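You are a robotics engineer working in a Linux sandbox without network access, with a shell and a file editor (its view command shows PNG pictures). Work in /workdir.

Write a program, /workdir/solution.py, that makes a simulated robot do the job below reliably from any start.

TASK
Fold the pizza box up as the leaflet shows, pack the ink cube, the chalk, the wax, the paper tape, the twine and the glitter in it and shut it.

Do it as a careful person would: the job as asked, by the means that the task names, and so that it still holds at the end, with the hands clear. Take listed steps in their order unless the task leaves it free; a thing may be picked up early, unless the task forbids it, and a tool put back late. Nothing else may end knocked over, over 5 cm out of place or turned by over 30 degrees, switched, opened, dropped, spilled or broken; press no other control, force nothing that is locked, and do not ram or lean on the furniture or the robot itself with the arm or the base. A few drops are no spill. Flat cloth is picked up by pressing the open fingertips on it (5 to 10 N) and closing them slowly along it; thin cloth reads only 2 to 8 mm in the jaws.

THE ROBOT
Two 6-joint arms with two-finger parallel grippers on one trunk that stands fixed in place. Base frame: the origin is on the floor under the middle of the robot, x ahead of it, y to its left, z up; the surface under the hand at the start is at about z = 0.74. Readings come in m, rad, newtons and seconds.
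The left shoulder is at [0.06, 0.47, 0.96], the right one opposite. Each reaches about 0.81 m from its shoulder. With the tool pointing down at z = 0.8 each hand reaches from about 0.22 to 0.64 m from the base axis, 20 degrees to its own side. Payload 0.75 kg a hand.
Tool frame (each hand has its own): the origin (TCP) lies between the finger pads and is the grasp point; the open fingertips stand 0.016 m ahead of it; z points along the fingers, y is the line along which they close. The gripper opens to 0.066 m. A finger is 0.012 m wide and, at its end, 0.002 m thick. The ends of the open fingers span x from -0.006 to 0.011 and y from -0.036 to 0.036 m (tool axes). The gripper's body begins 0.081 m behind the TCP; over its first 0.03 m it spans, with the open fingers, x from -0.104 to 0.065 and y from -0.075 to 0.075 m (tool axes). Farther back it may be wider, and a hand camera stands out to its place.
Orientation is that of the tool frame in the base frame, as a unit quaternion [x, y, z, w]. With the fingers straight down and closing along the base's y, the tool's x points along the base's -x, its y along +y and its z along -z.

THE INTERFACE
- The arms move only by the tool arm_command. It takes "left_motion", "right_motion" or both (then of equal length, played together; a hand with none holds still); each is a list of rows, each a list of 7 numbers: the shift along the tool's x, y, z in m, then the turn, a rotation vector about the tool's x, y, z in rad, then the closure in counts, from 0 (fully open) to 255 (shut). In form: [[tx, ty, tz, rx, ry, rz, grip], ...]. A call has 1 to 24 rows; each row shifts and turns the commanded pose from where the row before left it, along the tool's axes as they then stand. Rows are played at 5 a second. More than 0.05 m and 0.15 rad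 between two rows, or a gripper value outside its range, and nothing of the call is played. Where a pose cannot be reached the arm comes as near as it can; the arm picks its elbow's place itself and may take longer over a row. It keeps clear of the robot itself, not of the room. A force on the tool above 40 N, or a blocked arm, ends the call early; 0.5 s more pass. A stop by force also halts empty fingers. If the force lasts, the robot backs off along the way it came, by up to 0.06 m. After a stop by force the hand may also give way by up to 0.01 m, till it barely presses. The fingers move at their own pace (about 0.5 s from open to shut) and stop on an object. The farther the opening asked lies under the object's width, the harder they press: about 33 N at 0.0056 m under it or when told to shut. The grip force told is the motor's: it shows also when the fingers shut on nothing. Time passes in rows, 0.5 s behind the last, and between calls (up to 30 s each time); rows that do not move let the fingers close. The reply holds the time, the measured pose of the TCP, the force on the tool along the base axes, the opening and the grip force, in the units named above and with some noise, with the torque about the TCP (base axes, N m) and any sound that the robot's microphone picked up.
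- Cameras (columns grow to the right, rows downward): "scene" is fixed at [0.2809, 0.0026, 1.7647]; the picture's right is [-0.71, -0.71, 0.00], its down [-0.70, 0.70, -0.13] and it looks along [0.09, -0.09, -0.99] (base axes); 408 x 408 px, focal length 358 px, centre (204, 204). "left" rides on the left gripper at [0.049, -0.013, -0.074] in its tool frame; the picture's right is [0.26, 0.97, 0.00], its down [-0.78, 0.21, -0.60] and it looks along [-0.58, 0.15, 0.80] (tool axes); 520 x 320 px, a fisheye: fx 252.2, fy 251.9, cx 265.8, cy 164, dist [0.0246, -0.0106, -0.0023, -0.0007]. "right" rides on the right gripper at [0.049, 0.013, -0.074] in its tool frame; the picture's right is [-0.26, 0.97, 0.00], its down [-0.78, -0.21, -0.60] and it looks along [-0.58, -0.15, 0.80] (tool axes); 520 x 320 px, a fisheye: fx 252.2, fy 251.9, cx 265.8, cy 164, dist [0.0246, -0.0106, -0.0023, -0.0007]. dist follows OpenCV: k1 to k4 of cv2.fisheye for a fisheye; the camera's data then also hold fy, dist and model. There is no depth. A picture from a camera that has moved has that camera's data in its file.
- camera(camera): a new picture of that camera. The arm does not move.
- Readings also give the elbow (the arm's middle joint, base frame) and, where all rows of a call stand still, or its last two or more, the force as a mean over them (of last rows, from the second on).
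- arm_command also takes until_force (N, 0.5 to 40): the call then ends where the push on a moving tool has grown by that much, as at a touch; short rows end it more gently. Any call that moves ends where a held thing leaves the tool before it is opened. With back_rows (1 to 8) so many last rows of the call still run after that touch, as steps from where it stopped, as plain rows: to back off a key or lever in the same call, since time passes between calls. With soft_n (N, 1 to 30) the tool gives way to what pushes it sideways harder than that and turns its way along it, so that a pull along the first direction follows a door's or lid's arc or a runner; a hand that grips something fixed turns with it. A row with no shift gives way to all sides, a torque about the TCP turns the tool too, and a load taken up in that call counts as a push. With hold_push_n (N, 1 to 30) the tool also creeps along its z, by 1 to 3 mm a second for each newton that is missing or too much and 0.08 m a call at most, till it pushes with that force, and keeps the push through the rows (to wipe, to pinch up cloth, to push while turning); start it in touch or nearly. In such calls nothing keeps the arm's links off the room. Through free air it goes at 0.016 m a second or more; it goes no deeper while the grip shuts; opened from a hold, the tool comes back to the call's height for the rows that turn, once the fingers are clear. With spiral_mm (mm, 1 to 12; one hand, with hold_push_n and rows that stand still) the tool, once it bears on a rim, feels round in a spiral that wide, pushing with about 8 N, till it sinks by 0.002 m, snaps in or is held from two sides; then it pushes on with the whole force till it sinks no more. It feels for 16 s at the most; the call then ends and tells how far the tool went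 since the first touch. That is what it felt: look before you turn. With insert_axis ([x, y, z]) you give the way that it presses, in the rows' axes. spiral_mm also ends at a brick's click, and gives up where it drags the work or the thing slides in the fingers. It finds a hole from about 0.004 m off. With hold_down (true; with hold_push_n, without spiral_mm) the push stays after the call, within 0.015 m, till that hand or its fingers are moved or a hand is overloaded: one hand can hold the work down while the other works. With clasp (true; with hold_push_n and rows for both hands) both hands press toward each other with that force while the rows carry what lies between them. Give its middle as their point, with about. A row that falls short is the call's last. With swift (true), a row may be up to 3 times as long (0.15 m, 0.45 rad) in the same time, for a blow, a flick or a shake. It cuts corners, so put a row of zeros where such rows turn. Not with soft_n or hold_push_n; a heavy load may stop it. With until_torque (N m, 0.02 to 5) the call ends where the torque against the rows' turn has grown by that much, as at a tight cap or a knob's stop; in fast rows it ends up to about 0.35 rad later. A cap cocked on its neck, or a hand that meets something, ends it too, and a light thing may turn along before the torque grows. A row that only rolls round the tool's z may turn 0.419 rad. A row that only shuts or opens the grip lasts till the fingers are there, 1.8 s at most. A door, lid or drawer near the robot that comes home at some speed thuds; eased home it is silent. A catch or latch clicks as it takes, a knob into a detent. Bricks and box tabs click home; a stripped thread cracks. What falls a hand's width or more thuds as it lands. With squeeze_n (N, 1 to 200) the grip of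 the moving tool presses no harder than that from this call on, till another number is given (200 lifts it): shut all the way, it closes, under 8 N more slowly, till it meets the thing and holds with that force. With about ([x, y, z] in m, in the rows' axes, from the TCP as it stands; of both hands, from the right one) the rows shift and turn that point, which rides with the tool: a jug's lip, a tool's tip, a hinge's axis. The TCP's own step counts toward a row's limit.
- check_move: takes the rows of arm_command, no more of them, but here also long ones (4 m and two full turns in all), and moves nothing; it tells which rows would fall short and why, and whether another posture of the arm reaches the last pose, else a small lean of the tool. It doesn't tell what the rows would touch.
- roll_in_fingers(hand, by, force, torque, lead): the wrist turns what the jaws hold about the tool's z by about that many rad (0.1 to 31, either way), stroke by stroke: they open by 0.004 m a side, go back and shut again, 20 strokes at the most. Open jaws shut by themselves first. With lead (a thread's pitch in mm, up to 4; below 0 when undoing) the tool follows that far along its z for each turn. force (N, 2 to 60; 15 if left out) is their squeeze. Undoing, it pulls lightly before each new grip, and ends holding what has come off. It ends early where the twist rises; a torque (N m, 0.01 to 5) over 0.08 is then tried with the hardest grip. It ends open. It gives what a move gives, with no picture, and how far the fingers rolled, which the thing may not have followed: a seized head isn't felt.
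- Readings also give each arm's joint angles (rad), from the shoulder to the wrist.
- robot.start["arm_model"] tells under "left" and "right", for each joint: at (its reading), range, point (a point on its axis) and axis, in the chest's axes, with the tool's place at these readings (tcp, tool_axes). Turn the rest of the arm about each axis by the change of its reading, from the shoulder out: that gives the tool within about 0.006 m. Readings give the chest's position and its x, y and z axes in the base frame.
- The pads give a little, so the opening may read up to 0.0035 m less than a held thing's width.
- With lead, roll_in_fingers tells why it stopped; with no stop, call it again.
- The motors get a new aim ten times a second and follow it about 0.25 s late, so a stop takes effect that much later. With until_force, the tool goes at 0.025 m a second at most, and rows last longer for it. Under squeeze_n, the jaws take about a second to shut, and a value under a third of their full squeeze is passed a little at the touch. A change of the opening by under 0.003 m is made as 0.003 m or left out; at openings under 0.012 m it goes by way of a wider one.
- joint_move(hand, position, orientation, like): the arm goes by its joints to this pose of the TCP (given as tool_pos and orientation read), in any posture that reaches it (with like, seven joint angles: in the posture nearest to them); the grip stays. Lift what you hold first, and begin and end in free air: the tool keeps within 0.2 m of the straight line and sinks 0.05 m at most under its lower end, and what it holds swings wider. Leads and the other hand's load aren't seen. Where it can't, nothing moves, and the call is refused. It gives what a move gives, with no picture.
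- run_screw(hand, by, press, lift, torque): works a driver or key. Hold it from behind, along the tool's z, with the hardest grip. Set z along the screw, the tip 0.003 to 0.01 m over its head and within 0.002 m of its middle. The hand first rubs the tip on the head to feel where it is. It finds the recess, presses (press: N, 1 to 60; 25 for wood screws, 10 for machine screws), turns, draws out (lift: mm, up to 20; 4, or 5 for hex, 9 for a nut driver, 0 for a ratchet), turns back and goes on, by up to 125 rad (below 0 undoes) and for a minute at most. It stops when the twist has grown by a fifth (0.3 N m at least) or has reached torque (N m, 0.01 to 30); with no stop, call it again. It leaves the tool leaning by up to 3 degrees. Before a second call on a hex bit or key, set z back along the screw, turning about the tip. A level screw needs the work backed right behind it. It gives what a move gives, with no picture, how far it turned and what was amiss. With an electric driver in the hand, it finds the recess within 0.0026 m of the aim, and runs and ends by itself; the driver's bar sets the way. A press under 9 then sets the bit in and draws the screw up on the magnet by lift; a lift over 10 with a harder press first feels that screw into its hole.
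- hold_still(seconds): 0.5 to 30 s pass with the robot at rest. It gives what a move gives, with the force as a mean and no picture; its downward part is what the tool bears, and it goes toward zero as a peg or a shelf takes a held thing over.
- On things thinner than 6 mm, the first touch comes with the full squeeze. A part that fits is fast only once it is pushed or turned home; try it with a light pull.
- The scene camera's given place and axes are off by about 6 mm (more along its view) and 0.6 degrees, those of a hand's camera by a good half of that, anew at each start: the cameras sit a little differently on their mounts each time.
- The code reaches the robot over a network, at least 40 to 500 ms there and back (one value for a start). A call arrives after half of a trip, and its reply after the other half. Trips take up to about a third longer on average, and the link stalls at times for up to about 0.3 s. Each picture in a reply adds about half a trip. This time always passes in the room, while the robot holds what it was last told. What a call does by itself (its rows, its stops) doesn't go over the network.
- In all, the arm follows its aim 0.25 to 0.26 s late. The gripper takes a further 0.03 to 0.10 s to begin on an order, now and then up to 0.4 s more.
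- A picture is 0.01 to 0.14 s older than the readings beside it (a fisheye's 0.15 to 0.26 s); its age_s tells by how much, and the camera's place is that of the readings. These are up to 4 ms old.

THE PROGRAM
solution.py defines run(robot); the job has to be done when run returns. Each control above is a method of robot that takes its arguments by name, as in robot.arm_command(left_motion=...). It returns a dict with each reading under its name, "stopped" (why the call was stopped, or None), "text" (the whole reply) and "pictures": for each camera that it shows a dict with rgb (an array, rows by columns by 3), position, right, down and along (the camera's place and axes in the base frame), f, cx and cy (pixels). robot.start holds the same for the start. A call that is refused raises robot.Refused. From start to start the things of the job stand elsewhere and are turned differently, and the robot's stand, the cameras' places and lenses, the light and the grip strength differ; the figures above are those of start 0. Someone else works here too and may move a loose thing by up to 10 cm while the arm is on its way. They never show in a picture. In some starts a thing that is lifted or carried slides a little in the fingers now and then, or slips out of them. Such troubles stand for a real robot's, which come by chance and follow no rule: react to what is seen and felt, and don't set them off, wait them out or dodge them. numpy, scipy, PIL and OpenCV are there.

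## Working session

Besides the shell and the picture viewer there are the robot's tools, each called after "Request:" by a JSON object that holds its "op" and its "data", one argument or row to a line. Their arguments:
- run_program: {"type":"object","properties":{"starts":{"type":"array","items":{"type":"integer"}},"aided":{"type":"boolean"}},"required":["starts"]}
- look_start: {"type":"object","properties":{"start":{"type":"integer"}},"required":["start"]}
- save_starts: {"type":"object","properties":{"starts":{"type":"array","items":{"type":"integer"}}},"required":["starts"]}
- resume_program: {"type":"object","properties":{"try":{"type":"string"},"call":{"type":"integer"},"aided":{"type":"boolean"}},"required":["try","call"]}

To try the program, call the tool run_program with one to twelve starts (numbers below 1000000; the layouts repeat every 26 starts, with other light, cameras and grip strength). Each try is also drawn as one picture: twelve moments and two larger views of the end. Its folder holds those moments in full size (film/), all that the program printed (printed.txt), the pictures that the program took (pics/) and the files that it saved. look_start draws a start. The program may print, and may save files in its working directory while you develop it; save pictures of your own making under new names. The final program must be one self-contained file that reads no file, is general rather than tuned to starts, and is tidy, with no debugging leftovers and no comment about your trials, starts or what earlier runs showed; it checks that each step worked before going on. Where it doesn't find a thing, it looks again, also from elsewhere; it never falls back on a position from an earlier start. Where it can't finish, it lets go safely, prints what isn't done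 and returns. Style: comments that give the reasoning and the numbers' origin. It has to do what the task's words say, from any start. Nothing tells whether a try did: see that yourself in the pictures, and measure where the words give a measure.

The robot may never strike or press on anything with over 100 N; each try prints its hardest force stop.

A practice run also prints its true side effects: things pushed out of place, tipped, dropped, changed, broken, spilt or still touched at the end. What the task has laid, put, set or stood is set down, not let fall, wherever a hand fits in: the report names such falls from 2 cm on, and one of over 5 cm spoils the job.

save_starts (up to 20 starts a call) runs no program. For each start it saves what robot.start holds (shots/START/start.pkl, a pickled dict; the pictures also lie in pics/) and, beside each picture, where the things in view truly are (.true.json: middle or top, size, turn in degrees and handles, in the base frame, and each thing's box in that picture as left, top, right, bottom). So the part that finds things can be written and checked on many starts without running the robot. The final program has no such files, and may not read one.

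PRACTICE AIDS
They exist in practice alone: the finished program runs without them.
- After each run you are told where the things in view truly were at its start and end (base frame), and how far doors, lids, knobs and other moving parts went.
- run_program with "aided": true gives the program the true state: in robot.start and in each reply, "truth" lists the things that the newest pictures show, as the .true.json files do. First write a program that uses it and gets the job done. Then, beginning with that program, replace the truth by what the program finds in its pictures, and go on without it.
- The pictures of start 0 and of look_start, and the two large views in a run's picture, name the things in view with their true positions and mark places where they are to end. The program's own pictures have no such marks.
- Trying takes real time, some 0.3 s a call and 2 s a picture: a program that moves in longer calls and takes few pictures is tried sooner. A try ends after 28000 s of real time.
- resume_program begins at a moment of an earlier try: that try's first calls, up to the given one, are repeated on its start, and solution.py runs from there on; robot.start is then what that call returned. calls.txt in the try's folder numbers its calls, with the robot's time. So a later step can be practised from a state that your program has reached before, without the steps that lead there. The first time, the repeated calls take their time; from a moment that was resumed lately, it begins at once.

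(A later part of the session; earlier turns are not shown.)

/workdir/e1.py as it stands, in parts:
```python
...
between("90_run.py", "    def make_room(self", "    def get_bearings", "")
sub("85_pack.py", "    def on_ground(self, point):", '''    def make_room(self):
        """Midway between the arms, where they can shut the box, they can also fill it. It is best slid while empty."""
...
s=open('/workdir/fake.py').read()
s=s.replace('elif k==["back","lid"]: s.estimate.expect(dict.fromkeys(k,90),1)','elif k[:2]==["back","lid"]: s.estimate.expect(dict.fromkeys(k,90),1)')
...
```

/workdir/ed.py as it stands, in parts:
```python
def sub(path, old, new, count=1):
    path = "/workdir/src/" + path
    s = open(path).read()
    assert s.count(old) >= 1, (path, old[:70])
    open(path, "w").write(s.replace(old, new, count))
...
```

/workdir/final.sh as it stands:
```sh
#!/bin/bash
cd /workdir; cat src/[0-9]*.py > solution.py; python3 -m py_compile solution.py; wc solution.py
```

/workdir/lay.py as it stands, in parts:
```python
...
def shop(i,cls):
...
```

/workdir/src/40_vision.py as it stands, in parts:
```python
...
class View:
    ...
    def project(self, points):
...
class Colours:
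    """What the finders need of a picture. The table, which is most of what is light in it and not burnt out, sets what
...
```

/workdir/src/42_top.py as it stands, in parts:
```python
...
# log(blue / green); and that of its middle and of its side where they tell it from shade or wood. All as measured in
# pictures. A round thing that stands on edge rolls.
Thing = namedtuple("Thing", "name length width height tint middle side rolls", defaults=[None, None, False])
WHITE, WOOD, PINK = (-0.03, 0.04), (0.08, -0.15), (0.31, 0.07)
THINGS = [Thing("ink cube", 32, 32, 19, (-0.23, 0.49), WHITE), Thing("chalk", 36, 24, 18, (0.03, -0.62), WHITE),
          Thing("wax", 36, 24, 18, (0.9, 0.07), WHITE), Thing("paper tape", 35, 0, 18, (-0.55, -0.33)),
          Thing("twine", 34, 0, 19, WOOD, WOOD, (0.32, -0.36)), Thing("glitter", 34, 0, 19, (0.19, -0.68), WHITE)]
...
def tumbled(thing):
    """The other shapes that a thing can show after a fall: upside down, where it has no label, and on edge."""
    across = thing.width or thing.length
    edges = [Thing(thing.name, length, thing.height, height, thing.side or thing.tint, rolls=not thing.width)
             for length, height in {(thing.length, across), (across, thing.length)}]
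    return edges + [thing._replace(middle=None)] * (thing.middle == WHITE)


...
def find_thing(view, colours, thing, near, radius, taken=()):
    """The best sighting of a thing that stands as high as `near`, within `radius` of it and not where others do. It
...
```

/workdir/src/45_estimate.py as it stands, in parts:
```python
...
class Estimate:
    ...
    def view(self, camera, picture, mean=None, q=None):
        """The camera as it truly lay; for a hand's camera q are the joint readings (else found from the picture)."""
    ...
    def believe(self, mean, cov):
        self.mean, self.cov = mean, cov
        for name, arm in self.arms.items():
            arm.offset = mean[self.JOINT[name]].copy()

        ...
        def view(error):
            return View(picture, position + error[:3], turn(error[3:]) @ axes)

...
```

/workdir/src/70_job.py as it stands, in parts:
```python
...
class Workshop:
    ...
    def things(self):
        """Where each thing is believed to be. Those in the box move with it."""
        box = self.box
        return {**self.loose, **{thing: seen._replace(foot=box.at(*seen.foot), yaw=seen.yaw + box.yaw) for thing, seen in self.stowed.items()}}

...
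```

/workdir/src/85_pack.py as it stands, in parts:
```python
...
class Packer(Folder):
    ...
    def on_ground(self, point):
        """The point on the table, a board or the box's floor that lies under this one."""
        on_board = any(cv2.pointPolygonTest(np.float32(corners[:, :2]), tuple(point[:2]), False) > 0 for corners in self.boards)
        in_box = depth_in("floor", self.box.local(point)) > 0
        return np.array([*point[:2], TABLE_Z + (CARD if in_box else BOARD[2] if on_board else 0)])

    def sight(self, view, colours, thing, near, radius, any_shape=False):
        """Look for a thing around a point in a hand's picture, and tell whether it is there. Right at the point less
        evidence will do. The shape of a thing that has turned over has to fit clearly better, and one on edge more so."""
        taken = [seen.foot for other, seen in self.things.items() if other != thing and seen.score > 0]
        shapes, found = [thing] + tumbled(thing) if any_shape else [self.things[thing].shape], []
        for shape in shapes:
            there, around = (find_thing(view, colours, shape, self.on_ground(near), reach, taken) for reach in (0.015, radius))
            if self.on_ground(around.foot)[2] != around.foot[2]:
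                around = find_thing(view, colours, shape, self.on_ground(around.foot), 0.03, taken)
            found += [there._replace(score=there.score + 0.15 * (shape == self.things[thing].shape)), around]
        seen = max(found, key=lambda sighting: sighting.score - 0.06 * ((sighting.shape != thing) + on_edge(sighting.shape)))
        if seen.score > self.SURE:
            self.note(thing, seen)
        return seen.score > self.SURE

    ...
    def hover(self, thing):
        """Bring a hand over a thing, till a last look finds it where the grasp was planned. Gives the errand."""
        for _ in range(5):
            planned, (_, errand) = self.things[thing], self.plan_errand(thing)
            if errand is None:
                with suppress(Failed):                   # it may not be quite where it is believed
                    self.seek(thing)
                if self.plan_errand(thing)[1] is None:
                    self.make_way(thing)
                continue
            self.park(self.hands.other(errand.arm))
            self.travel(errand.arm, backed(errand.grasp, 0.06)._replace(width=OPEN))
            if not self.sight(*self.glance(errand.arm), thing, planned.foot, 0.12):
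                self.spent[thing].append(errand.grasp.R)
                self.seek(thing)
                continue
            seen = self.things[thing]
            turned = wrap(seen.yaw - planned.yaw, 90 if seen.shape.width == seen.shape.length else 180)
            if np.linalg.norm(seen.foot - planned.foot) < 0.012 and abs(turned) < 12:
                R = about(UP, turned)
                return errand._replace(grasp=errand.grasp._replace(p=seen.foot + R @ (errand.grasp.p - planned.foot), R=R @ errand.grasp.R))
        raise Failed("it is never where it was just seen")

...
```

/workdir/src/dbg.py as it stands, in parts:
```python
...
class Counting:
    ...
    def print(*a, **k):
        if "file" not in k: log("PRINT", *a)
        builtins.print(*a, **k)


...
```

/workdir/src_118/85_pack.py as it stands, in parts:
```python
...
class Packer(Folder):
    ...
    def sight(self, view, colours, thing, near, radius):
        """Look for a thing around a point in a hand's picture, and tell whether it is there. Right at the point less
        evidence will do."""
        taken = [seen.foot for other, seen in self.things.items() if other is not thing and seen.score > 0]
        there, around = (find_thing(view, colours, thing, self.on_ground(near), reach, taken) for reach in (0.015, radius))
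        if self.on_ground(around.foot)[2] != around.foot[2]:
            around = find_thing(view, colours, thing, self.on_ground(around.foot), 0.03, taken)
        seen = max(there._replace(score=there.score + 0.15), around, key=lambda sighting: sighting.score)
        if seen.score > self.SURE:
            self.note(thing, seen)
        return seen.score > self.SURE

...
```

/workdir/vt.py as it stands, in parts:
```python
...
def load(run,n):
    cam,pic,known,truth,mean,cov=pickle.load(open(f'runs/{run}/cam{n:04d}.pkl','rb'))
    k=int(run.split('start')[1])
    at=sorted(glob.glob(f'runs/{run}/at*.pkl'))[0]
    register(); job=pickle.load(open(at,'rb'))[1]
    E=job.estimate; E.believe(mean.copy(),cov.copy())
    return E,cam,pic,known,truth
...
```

View /workdir/v/edge.png

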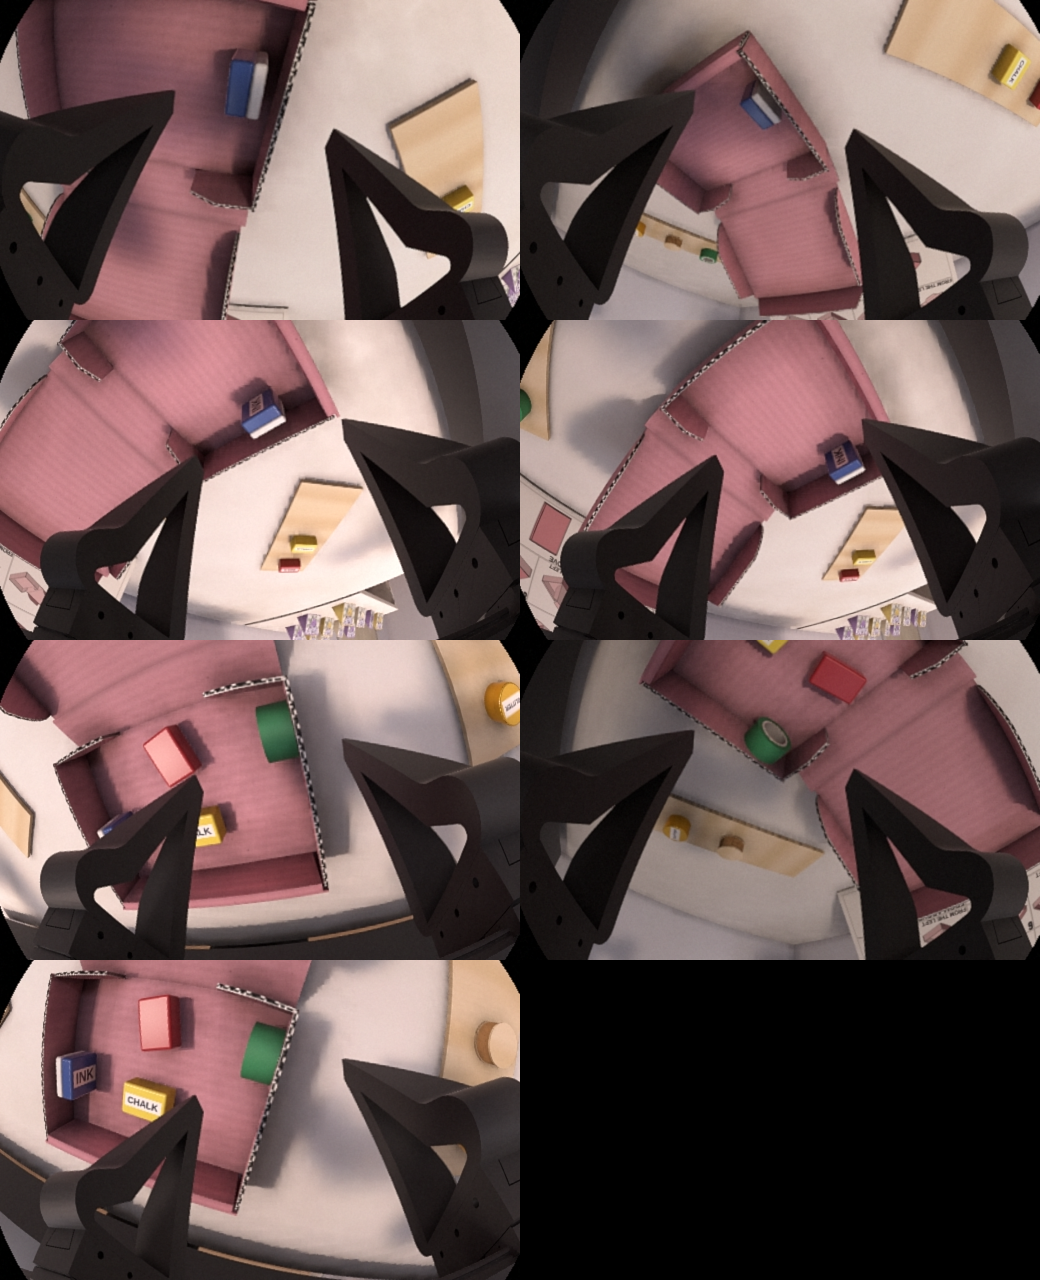

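```bash
cd /workdir && export OMP_NUM_THREADS=1 OPENBLAS_NUM_THREADS=1 && python3 - <<'E'
from ed import *
sub('42_top.py', '''# pictures. A round thing that stands on edge rolls.
Thing = namedtuple("Thing", "name length width height tint middle side rolls", defaults=[None, None, False])''',
'''# pictures, like the mm of the ink cube's base, which is white. A round thing that stands on edge rolls.
Thing = namedtuple("Thing", "name length width height tint middle side rolls base", defaults=[None, None, False, 0])''')
sub('42_top.py', '''(-0.23, 0.49), WHITE), Thing("chalk"''', '''(-0.23, 0.49), WHITE, base=6), Thing("chalk"''')
sub('42_top.py', '''Thing(thing.name, length, thing.height, height,''', '''Thing(thing.name, length, thing.height - thing.base, height,''')
sub('85_pack.py', '''there.score + 0.15 * (shape == self.things[thing].shape))''', '''there.score + 0.15)''')
sub('85_pack.py', '''thing, planned.foot, 0.12):''', '''thing, planned.foot, 0.12, any_shape=bool(self.spent[thing])):''')
E
cat > tum.py <<'E'
from lay import *
import sys
run=sys.argv[1]; nums=set(map(int,sys.argv[2:]))
W=shop(int(run.split('start')[1])%26,Job); E=W.estimate
casts={"left":[],"right":[],"scene":[]}
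for f in sorted(glob.glob(f'runs/{run}/cam*.pkl')):
    if nums and int(f[-8:-4]) not in nums: continue
    cam,pic,known,truth,mean,cov=pickle.load(open(f,'rb'))
    C=Colours(pic,casts[cam])
    if cam=='scene': continue
    E.believe(mean,cov); v=E.view(cam,pic)
    for t in THINGS:
        if t.name in truth and truth[t.name][4]>5:
            tr=truth[t.name]; near=W.on_ground(np.array(tr[:3]))
            uv=v.project(np.array(tr[:3]))
            if not(20<uv[0]<500 and 10<uv[1]<300): continue
            out=[find_thing(v,C,s,near,0.03) for s in [t]+tumbled(t)]
            print(f[-8:-4],t.name,'tilt',tr[4],'yaw',tr[3],uv.round(),[(s.shape[1:4],round(float(s.score),2),(1000*(s.foot-near))[:2].round().tolist(),round(s.yaw)) for s in out])
E
python3 tum.py 122_start83 473 475 479 481 908 922 924 938 940 944 950 953 957 1089 1096 1099 1102 1105 1118 2>&1 | cut -c1-250
```

```text
0473 ink cube tilt 90 yaw 93.0 [250.  69.] [((32, 32, 19), 0.44, [12.0, 5.0], 0), ((32, 13, 32), 0.97, [7.0, -4.0], 172), ((32, 32, 19), 0.49, [11.0, -14.0], -6)]
0475 ink cube tilt 90 yaw 93.0 [237.  96.] [((32, 32, 19), 0.43, [13.0, -2.0], -3), ((32, 13, 32), 0.89, [6.0, -3.0], -6), ((32, 32, 19), 0.44, [10.0, -20.0], 75)]
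0479 ink cube tilt 90 yaw 93.0 [270.  88.] [((32, 32, 19), 0.45, [14.0, 12.0], 165), ((32, 13, 32), 0.97, [8.0, -4.0], -6), ((32, 32, 19), 0.48, [14.0, 10.0], 82)]
0481 ink cube tilt 90 yaw 93.0 [330. 138.] [((32, 32, 19), 0.44, [13.0, 17.0], 0), ((32, 13, 32), 0.95, [6.0, -5.0], -8), ((32, 32, 19), 0.47, [12.0, -1.0], 82)]
0908 ink cube tilt 90 yaw 147.0 [101. 185.] [((32, 32, 19), 0.45, [5.0, 21.0], 76), ((32, 13, 32), 0.88, [8.0, -5.0], -3), ((32, 32, 19), 0.48, [4.0, 19.0], 87)]
0908 wax tilt 180 yaw 10.0 [151. 107.] [((36, 24, 18), 0.45, [5.0, -2.0], 9), ((24, 18, 36), 0.72, [12.0, -12.0], 96), ((36, 18, 24), 0.75, [6.0, -10.0], 2), ((36, 24, 18), 0.91, [5.0, -2.0], 9)]
0908 paper tape tilt 90 yaw 173.0 [253.  97.] [((35, 0, 18), 0.57, [7.0, 6.0], 0), ((35, 18, 35), 1.0, [5.0, -1.0], 174)]
0922 wax tilt 180 yaw 15.0 [382.  68.] [((36, 24, 18), 0.49, [5.0, -1.0], 14), ((24, 18, 36), 0.94, [-4.0, -10.0], 104), ((36, 18, 24), 0.98, [1.0, -3.0], 16), ((36, 24, 18), 0.99, [5.0, -1.0], 14)]
0922 paper tape tilt 90 yaw 179.0 [271.  94.] [((35, 0, 18), 0.61, [13.0, 3.0], 0), ((35, 18, 35), 0.82, [5.0, -1.0], 0)]
0924 wax tilt 180 yaw 15.0 [378.  52.] [((36, 24, 18), 0.49, [5.0, -1.0], 14), ((24, 18, 36), 0.97, [-2.0, -9.0], 105), ((36, 18, 24), 0.96, [1.0, -2.0], 16), ((36, 24, 18), 0.99, [5.0, -1.0], 14)]
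0924 paper tape tilt 90 yaw 179.0 [259.  79.] [((35, 0, 18), 0.6, [11.0, 3.0], 0), ((35, 18, 35), 0.8, [4.0, -1.0], -3)]
0938 ink cube tilt 90 yaw 154.0 [125. 203.] [((32, 32, 19), 0.11, [-3.0, 11.0], 124), ((32, 13, 32), 0.31, [8.0, -7.0], 12), ((32, 32, 19), 0.15, [28.0, 20.0], 99)]
0938 wax tilt 180 yaw 16.0 [173. 122.] [((36, 24, 18), 0.46, [6.0, -1.0], 15), ((24, 18, 36), 0.69, [0.0, -14.0], 111), ((36, 18, 24), 0.76, [6.0, -8.0], 21), ((36, 24, 18), 0.92, [6.0, -1.0], 15)]
0938 paper tape tilt 90 yaw 180.0 [277.  99.] [((35, 0, 18), 0.58, [3.0, -6.0], 0), ((35, 18, 35), 1.0, [5.0, -1.0], 0)]
0940 ink cube tilt 90 yaw 154.0 [411. 130.] [((32, 32, 19), 0.0, [-34.0, -34.0], -12), ((32, 13, 32), 0.0, [-34.0, -34.0], -12), ((32, 32, 19), 0.0, [-34.0, -34.0], -12)]
0940 wax tilt 180 yaw 16.0 [337. 128.] [((36, 24, 18), 0.47, [6.0, -4.0], 16), ((24, 18, 36), 0.97, [1.0, -16.0], 18), ((36, 18, 24), 0.92, [2.0, -7.0], 24), ((36, 24, 18), 0.94, [6.0, -4.0], 16)]
0940 paper tape tilt 90 yaw 180.0 [280.  94.] [((35, 0, 18), 0.52, [9.0, -1.0], 0), ((35, 18, 35), 0.69, [6.0, -1.0], -6)]
0944 wax tilt 180 yaw 16.0 [312.  29.] [((36, 24, 18), 0.49, [6.0, -0.0], 15), ((24, 18, 36), 0.98, [5.0, 0.0], 15), ((36, 18, 24), 0.96, [5.0, -2.0], 12), ((36, 24, 18), 0.98, [6.0, -0.0], 15)]
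0944 paper tape tilt 90 yaw 180.0 [242.  95.] [((35, 0, 18), 0.73, [10.0, -3.0], 0), ((35, 18, 35), 0.95, [6.0, -1.0], -3)]
0950 ink cube tilt 90 yaw 154.0 [ 76. 121.] [((32, 32, 19), 0.44, [1.0, 18.0], -4), ((32, 13, 32), 0.96, [7.0, -5.0], 2), ((32, 32, 19), 0.48, [1.0, 1.0], 2)]
0950 wax tilt 180 yaw 16.0 [156.  70.] [((36, 24, 18), 0.47, [5.0, -2.0], 16), ((24, 18, 36), 0.69, [0.0, -15.0], 106), ((36, 18, 24), 0.75, [8.0, -11.0], 21), ((36, 24, 18), 0.93, [5.0, -2.0], 16)]
0950 paper tape tilt 90 yaw 180.0 [259. 100.] [((35, 0, 18), 0.57, [4.0, -6.0], 0), ((35, 18, 35), 0.99, [5.0, -1.0], -2)]
0953 ink cube tilt 90 yaw 154.0 [414. 135.] [((32, 32, 19), 0.0, [-34.0, -34.0], -12), ((32, 13, 32), 0.0, [-34.0, -34.0], -12), ((32, 32, 19), 0.0, [-34.0, -34.0], -12)]
0953 wax tilt 180 yaw 16.0 [342. 133.] [((36, 24, 18), 0.45, [7.0, -5.0], 20), ((24, 18, 36), 0.95, [1.0, -16.0], 20), ((36, 18, 24), 0.91, [3.0, -8.0], 27), ((36, 24, 18), 0.91, [7.0, -5.0], 20)]
0953 paper tape tilt 90 yaw 180.0 [286. 100.] [((35, 0, 18), 0.52, [9.0, -0.0], 0), ((35, 18, 35), 0.66, [5.0, -1.0], 2)]
0957 wax tilt 180 yaw 16.0 [316.  34.] [((36, 24, 18), 0.49, [5.0, -1.0], 15), ((24, 18, 36), 0.93, [-2.0, 6.0], 15), ((36, 18, 24), 0.98, [3.0, -0.0], 15), ((36, 24, 18), 0.99, [5.0, -1.0], 15)]
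0957 paper tape tilt 90 yaw 180.0 [243.  93.] [((35, 0, 18), 0.72, [10.0, -10.0], 0), ((35, 18, 35), 0.86, [5.0, 1.0], 12)]
1089 wax tilt 180 yaw 22.0 [345. 108.] [((36, 24, 18), 0.5, [3.0, 2.0], 21), ((24, 18, 36), 0.94, [-10.0, 23.0], 20), ((36, 18, 24), 0.95, [-1.0, 8.0], 22), ((36, 24, 18), 0.99, [3.0, 2.0], 21)]
1089 paper tape tilt 90 yaw -168.0 [325. 158.] [((35, 0, 18), 0.45, [18.0, -27.0], 0), ((35, 18, 35), 0.45, [7.0, -1.0], 82)]
1089 glitter tilt 85 yaw 83.0 [306. 140.] [((34, 0, 19), 0.36, [3.0, -11.0], 0), ((34, 19, 34), 0.67, [0.0, 5.0], 128), ((34, 0, 19), 0.66, [8.0, -13.0], 0)]
1096 ink cube tilt 90 yaw 161.0 [312.  33.] [((32, 32, 19), 0.45, [10.0, 3.0], 15), ((32, 13, 32), 0.93, [6.0, -4.0], 9), ((32, 32, 19), 0.47, [10.0, 2.0], 10)]
1096 wax tilt 180 yaw 22.0 [301. 125.] [((36, 24, 18), 0.49, [5.0, 0.0], 22), ((24, 18, 36), 0.82, [-2.0, 12.0], 100), ((36, 18, 24), 0.97, [2.0, 1.0], 20), ((36, 24, 18), 0.98, [5.0, 0.0], 22)]
1096 paper tape tilt 90 yaw -168.0 [272. 168.] [((35, 0, 18), 0.74, [14.0, -11.0], 0), ((35, 18, 35), 0.82, [7.0, -0.0], 36)]
1096 glitter tilt 85 yaw 83.0 [266. 146.] [((34, 0, 19), 0.33, [8.0, -3.0], 0), ((34, 19, 34), 0.74, [6.0, 0.0], 2), ((34, 0, 19), 0.66, [8.0, -3.0], 0)]
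1099 ink cube tilt 90 yaw 161.0 [276. 256.] [((32, 32, 19), 0.45, [1.0, 11.0], 3), ((32, 13, 32), 0.98, [7.0, -5.0], 9), ((32, 32, 19), 0.49, [4.0, -7.0], 10)]
1099 wax tilt 180 yaw 22.0 [228. 125.] [((36, 24, 18), 0.49, [5.0, -0.0], 21), ((24, 18, 36), 0.87, [-1.0, -1.0], 112), ((36, 18, 24), 0.95, [5.0, -1.0], 22), ((36, 24, 18), 0.99, [5.0, -0.0], 21)]
1099 paper tape tilt 90 yaw -168.0 [242.  31.] [((35, 0, 18), 0.62, [8.0, 0.0], 0), ((35, 18, 35), 0.94, [5.0, 1.0], 15)]
1099 glitter tilt 85 yaw 83.0 [269.  75.] [((34, 0, 19), 0.21, [18.0, -10.0], 0), ((34, 19, 34), 0.64, [8.0, 2.0], 74), ((34, 0, 19), 0.43, [3.0, -4.0], 0)]
1102 ink cube tilt 90 yaw 161.0 [461.  47.] [((32, 32, 19), 0.45, [17.0, 16.0], 3), ((32, 13, 32), 0.98, [7.0, -5.0], 9), ((32, 32, 19), 0.49, [17.0, 14.0], 8)]
1102 wax tilt 180 yaw 22.0 [312.  84.] [((36, 24, 18), 0.49, [5.0, -2.0], 22), ((24, 18, 36), 0.97, [-17.0, -4.0], 20), ((36, 18, 24), 0.98, [-2.0, -4.0], 20), ((36, 24, 18), 0.99, [5.0, -2.0], 22)]
1102 paper tape tilt 90 yaw -168.0 [223.  98.] [((35, 0, 18), 0.76, [25.0, -8.0], 0), ((35, 18, 35), 0.7, [6.0, -2.0], 24)]
1102 glitter tilt 85 yaw 83.0 [252.  74.] [((34, 0, 19), 0.81, [-1.0, 1.0], 0), ((34, 19, 34), 0.83, [0.0, -4.0], -4), ((34, 0, 19), 0.88, [-1.0, 0.0], 0)]
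1105 ink cube tilt 90 yaw 161.0 [252. 259.] [((32, 32, 19), 0.44, [1.0, 12.0], 2), ((32, 13, 32), 0.95, [6.0, -5.0], 8), ((32, 32, 19), 0.49, [4.0, -6.0], 9)]
1105 wax tilt 180 yaw 22.0 [216. 122.] [((36, 24, 18), 0.49, [5.0, -0.0], 21), ((24, 18, 36), 0.88, [0.0, -3.0], 26), ((36, 18, 24), 0.96, [5.0, -1.0], 22), ((36, 24, 18), 0.99, [5.0, -0.0], 21)]
1105 paper tape tilt 90 yaw -168.0 [241.  30.] [((35, 0, 18), 0.62, [5.0, 0.0], 0), ((35, 18, 35), 0.85, [5.0, 1.0], 16)]
1105 glitter tilt 85 yaw 83.0 [262.  77.] [((34, 0, 19), 0.24, [21.0, -11.0], 0), ((34, 19, 34), 0.65, [8.0, 2.0], 75), ((34, 0, 19), 0.45, [3.0, -3.0], 0)]
1118 ink cube tilt 90 yaw 161.0 [335. 129.] [((32, 32, 19), 0.44, [9.0, 15.0], 2), ((32, 13, 32), 0.95, [6.0, -6.0], 9), ((32, 32, 19), 0.47, [9.0, 13.0], 9)]
1118 wax tilt 180 yaw 22.0 [241. 120.] [((36, 24, 18), 0.49, [4.0, -2.0], 20), ((24, 18, 36), 0.97, [-1.0, -9.0], 114), ((36, 18, 24), 0.97, [-1.0, -3.0], 22), ((36, 24, 18), 0.98, [4.0, -2.0], 20)]
1118 paper tape tilt 90 yaw -168.0 [181.  99.] [((35, 0, 18), 0.6, [11.0, 3.0], 0), ((35, 18, 35), 0.83, [5.0, -4.0], 8)]
1118 glitter tilt 85 yaw 83.0 [218.  94.] [((34, 0, 19), 0.33, [3.0, -2.0], 0), ((34, 19, 34), 0.69, [4.0, -4.0], 171), ((34, 0, 19), 0.65, [6.0, -2.0], 0)]
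```

```bash
cd /workdir && ./final.sh && python3 -m pyflakes solution.py 2>&1 | head; cp solution.py solution_123.py; rm -rf src_123; cp -r src src_123; grep -n "truth\|dbg\|open(" solution.py | head
```

```text
  2773  19049 150711 solution.py
python3.13: No module named pyflakes
```

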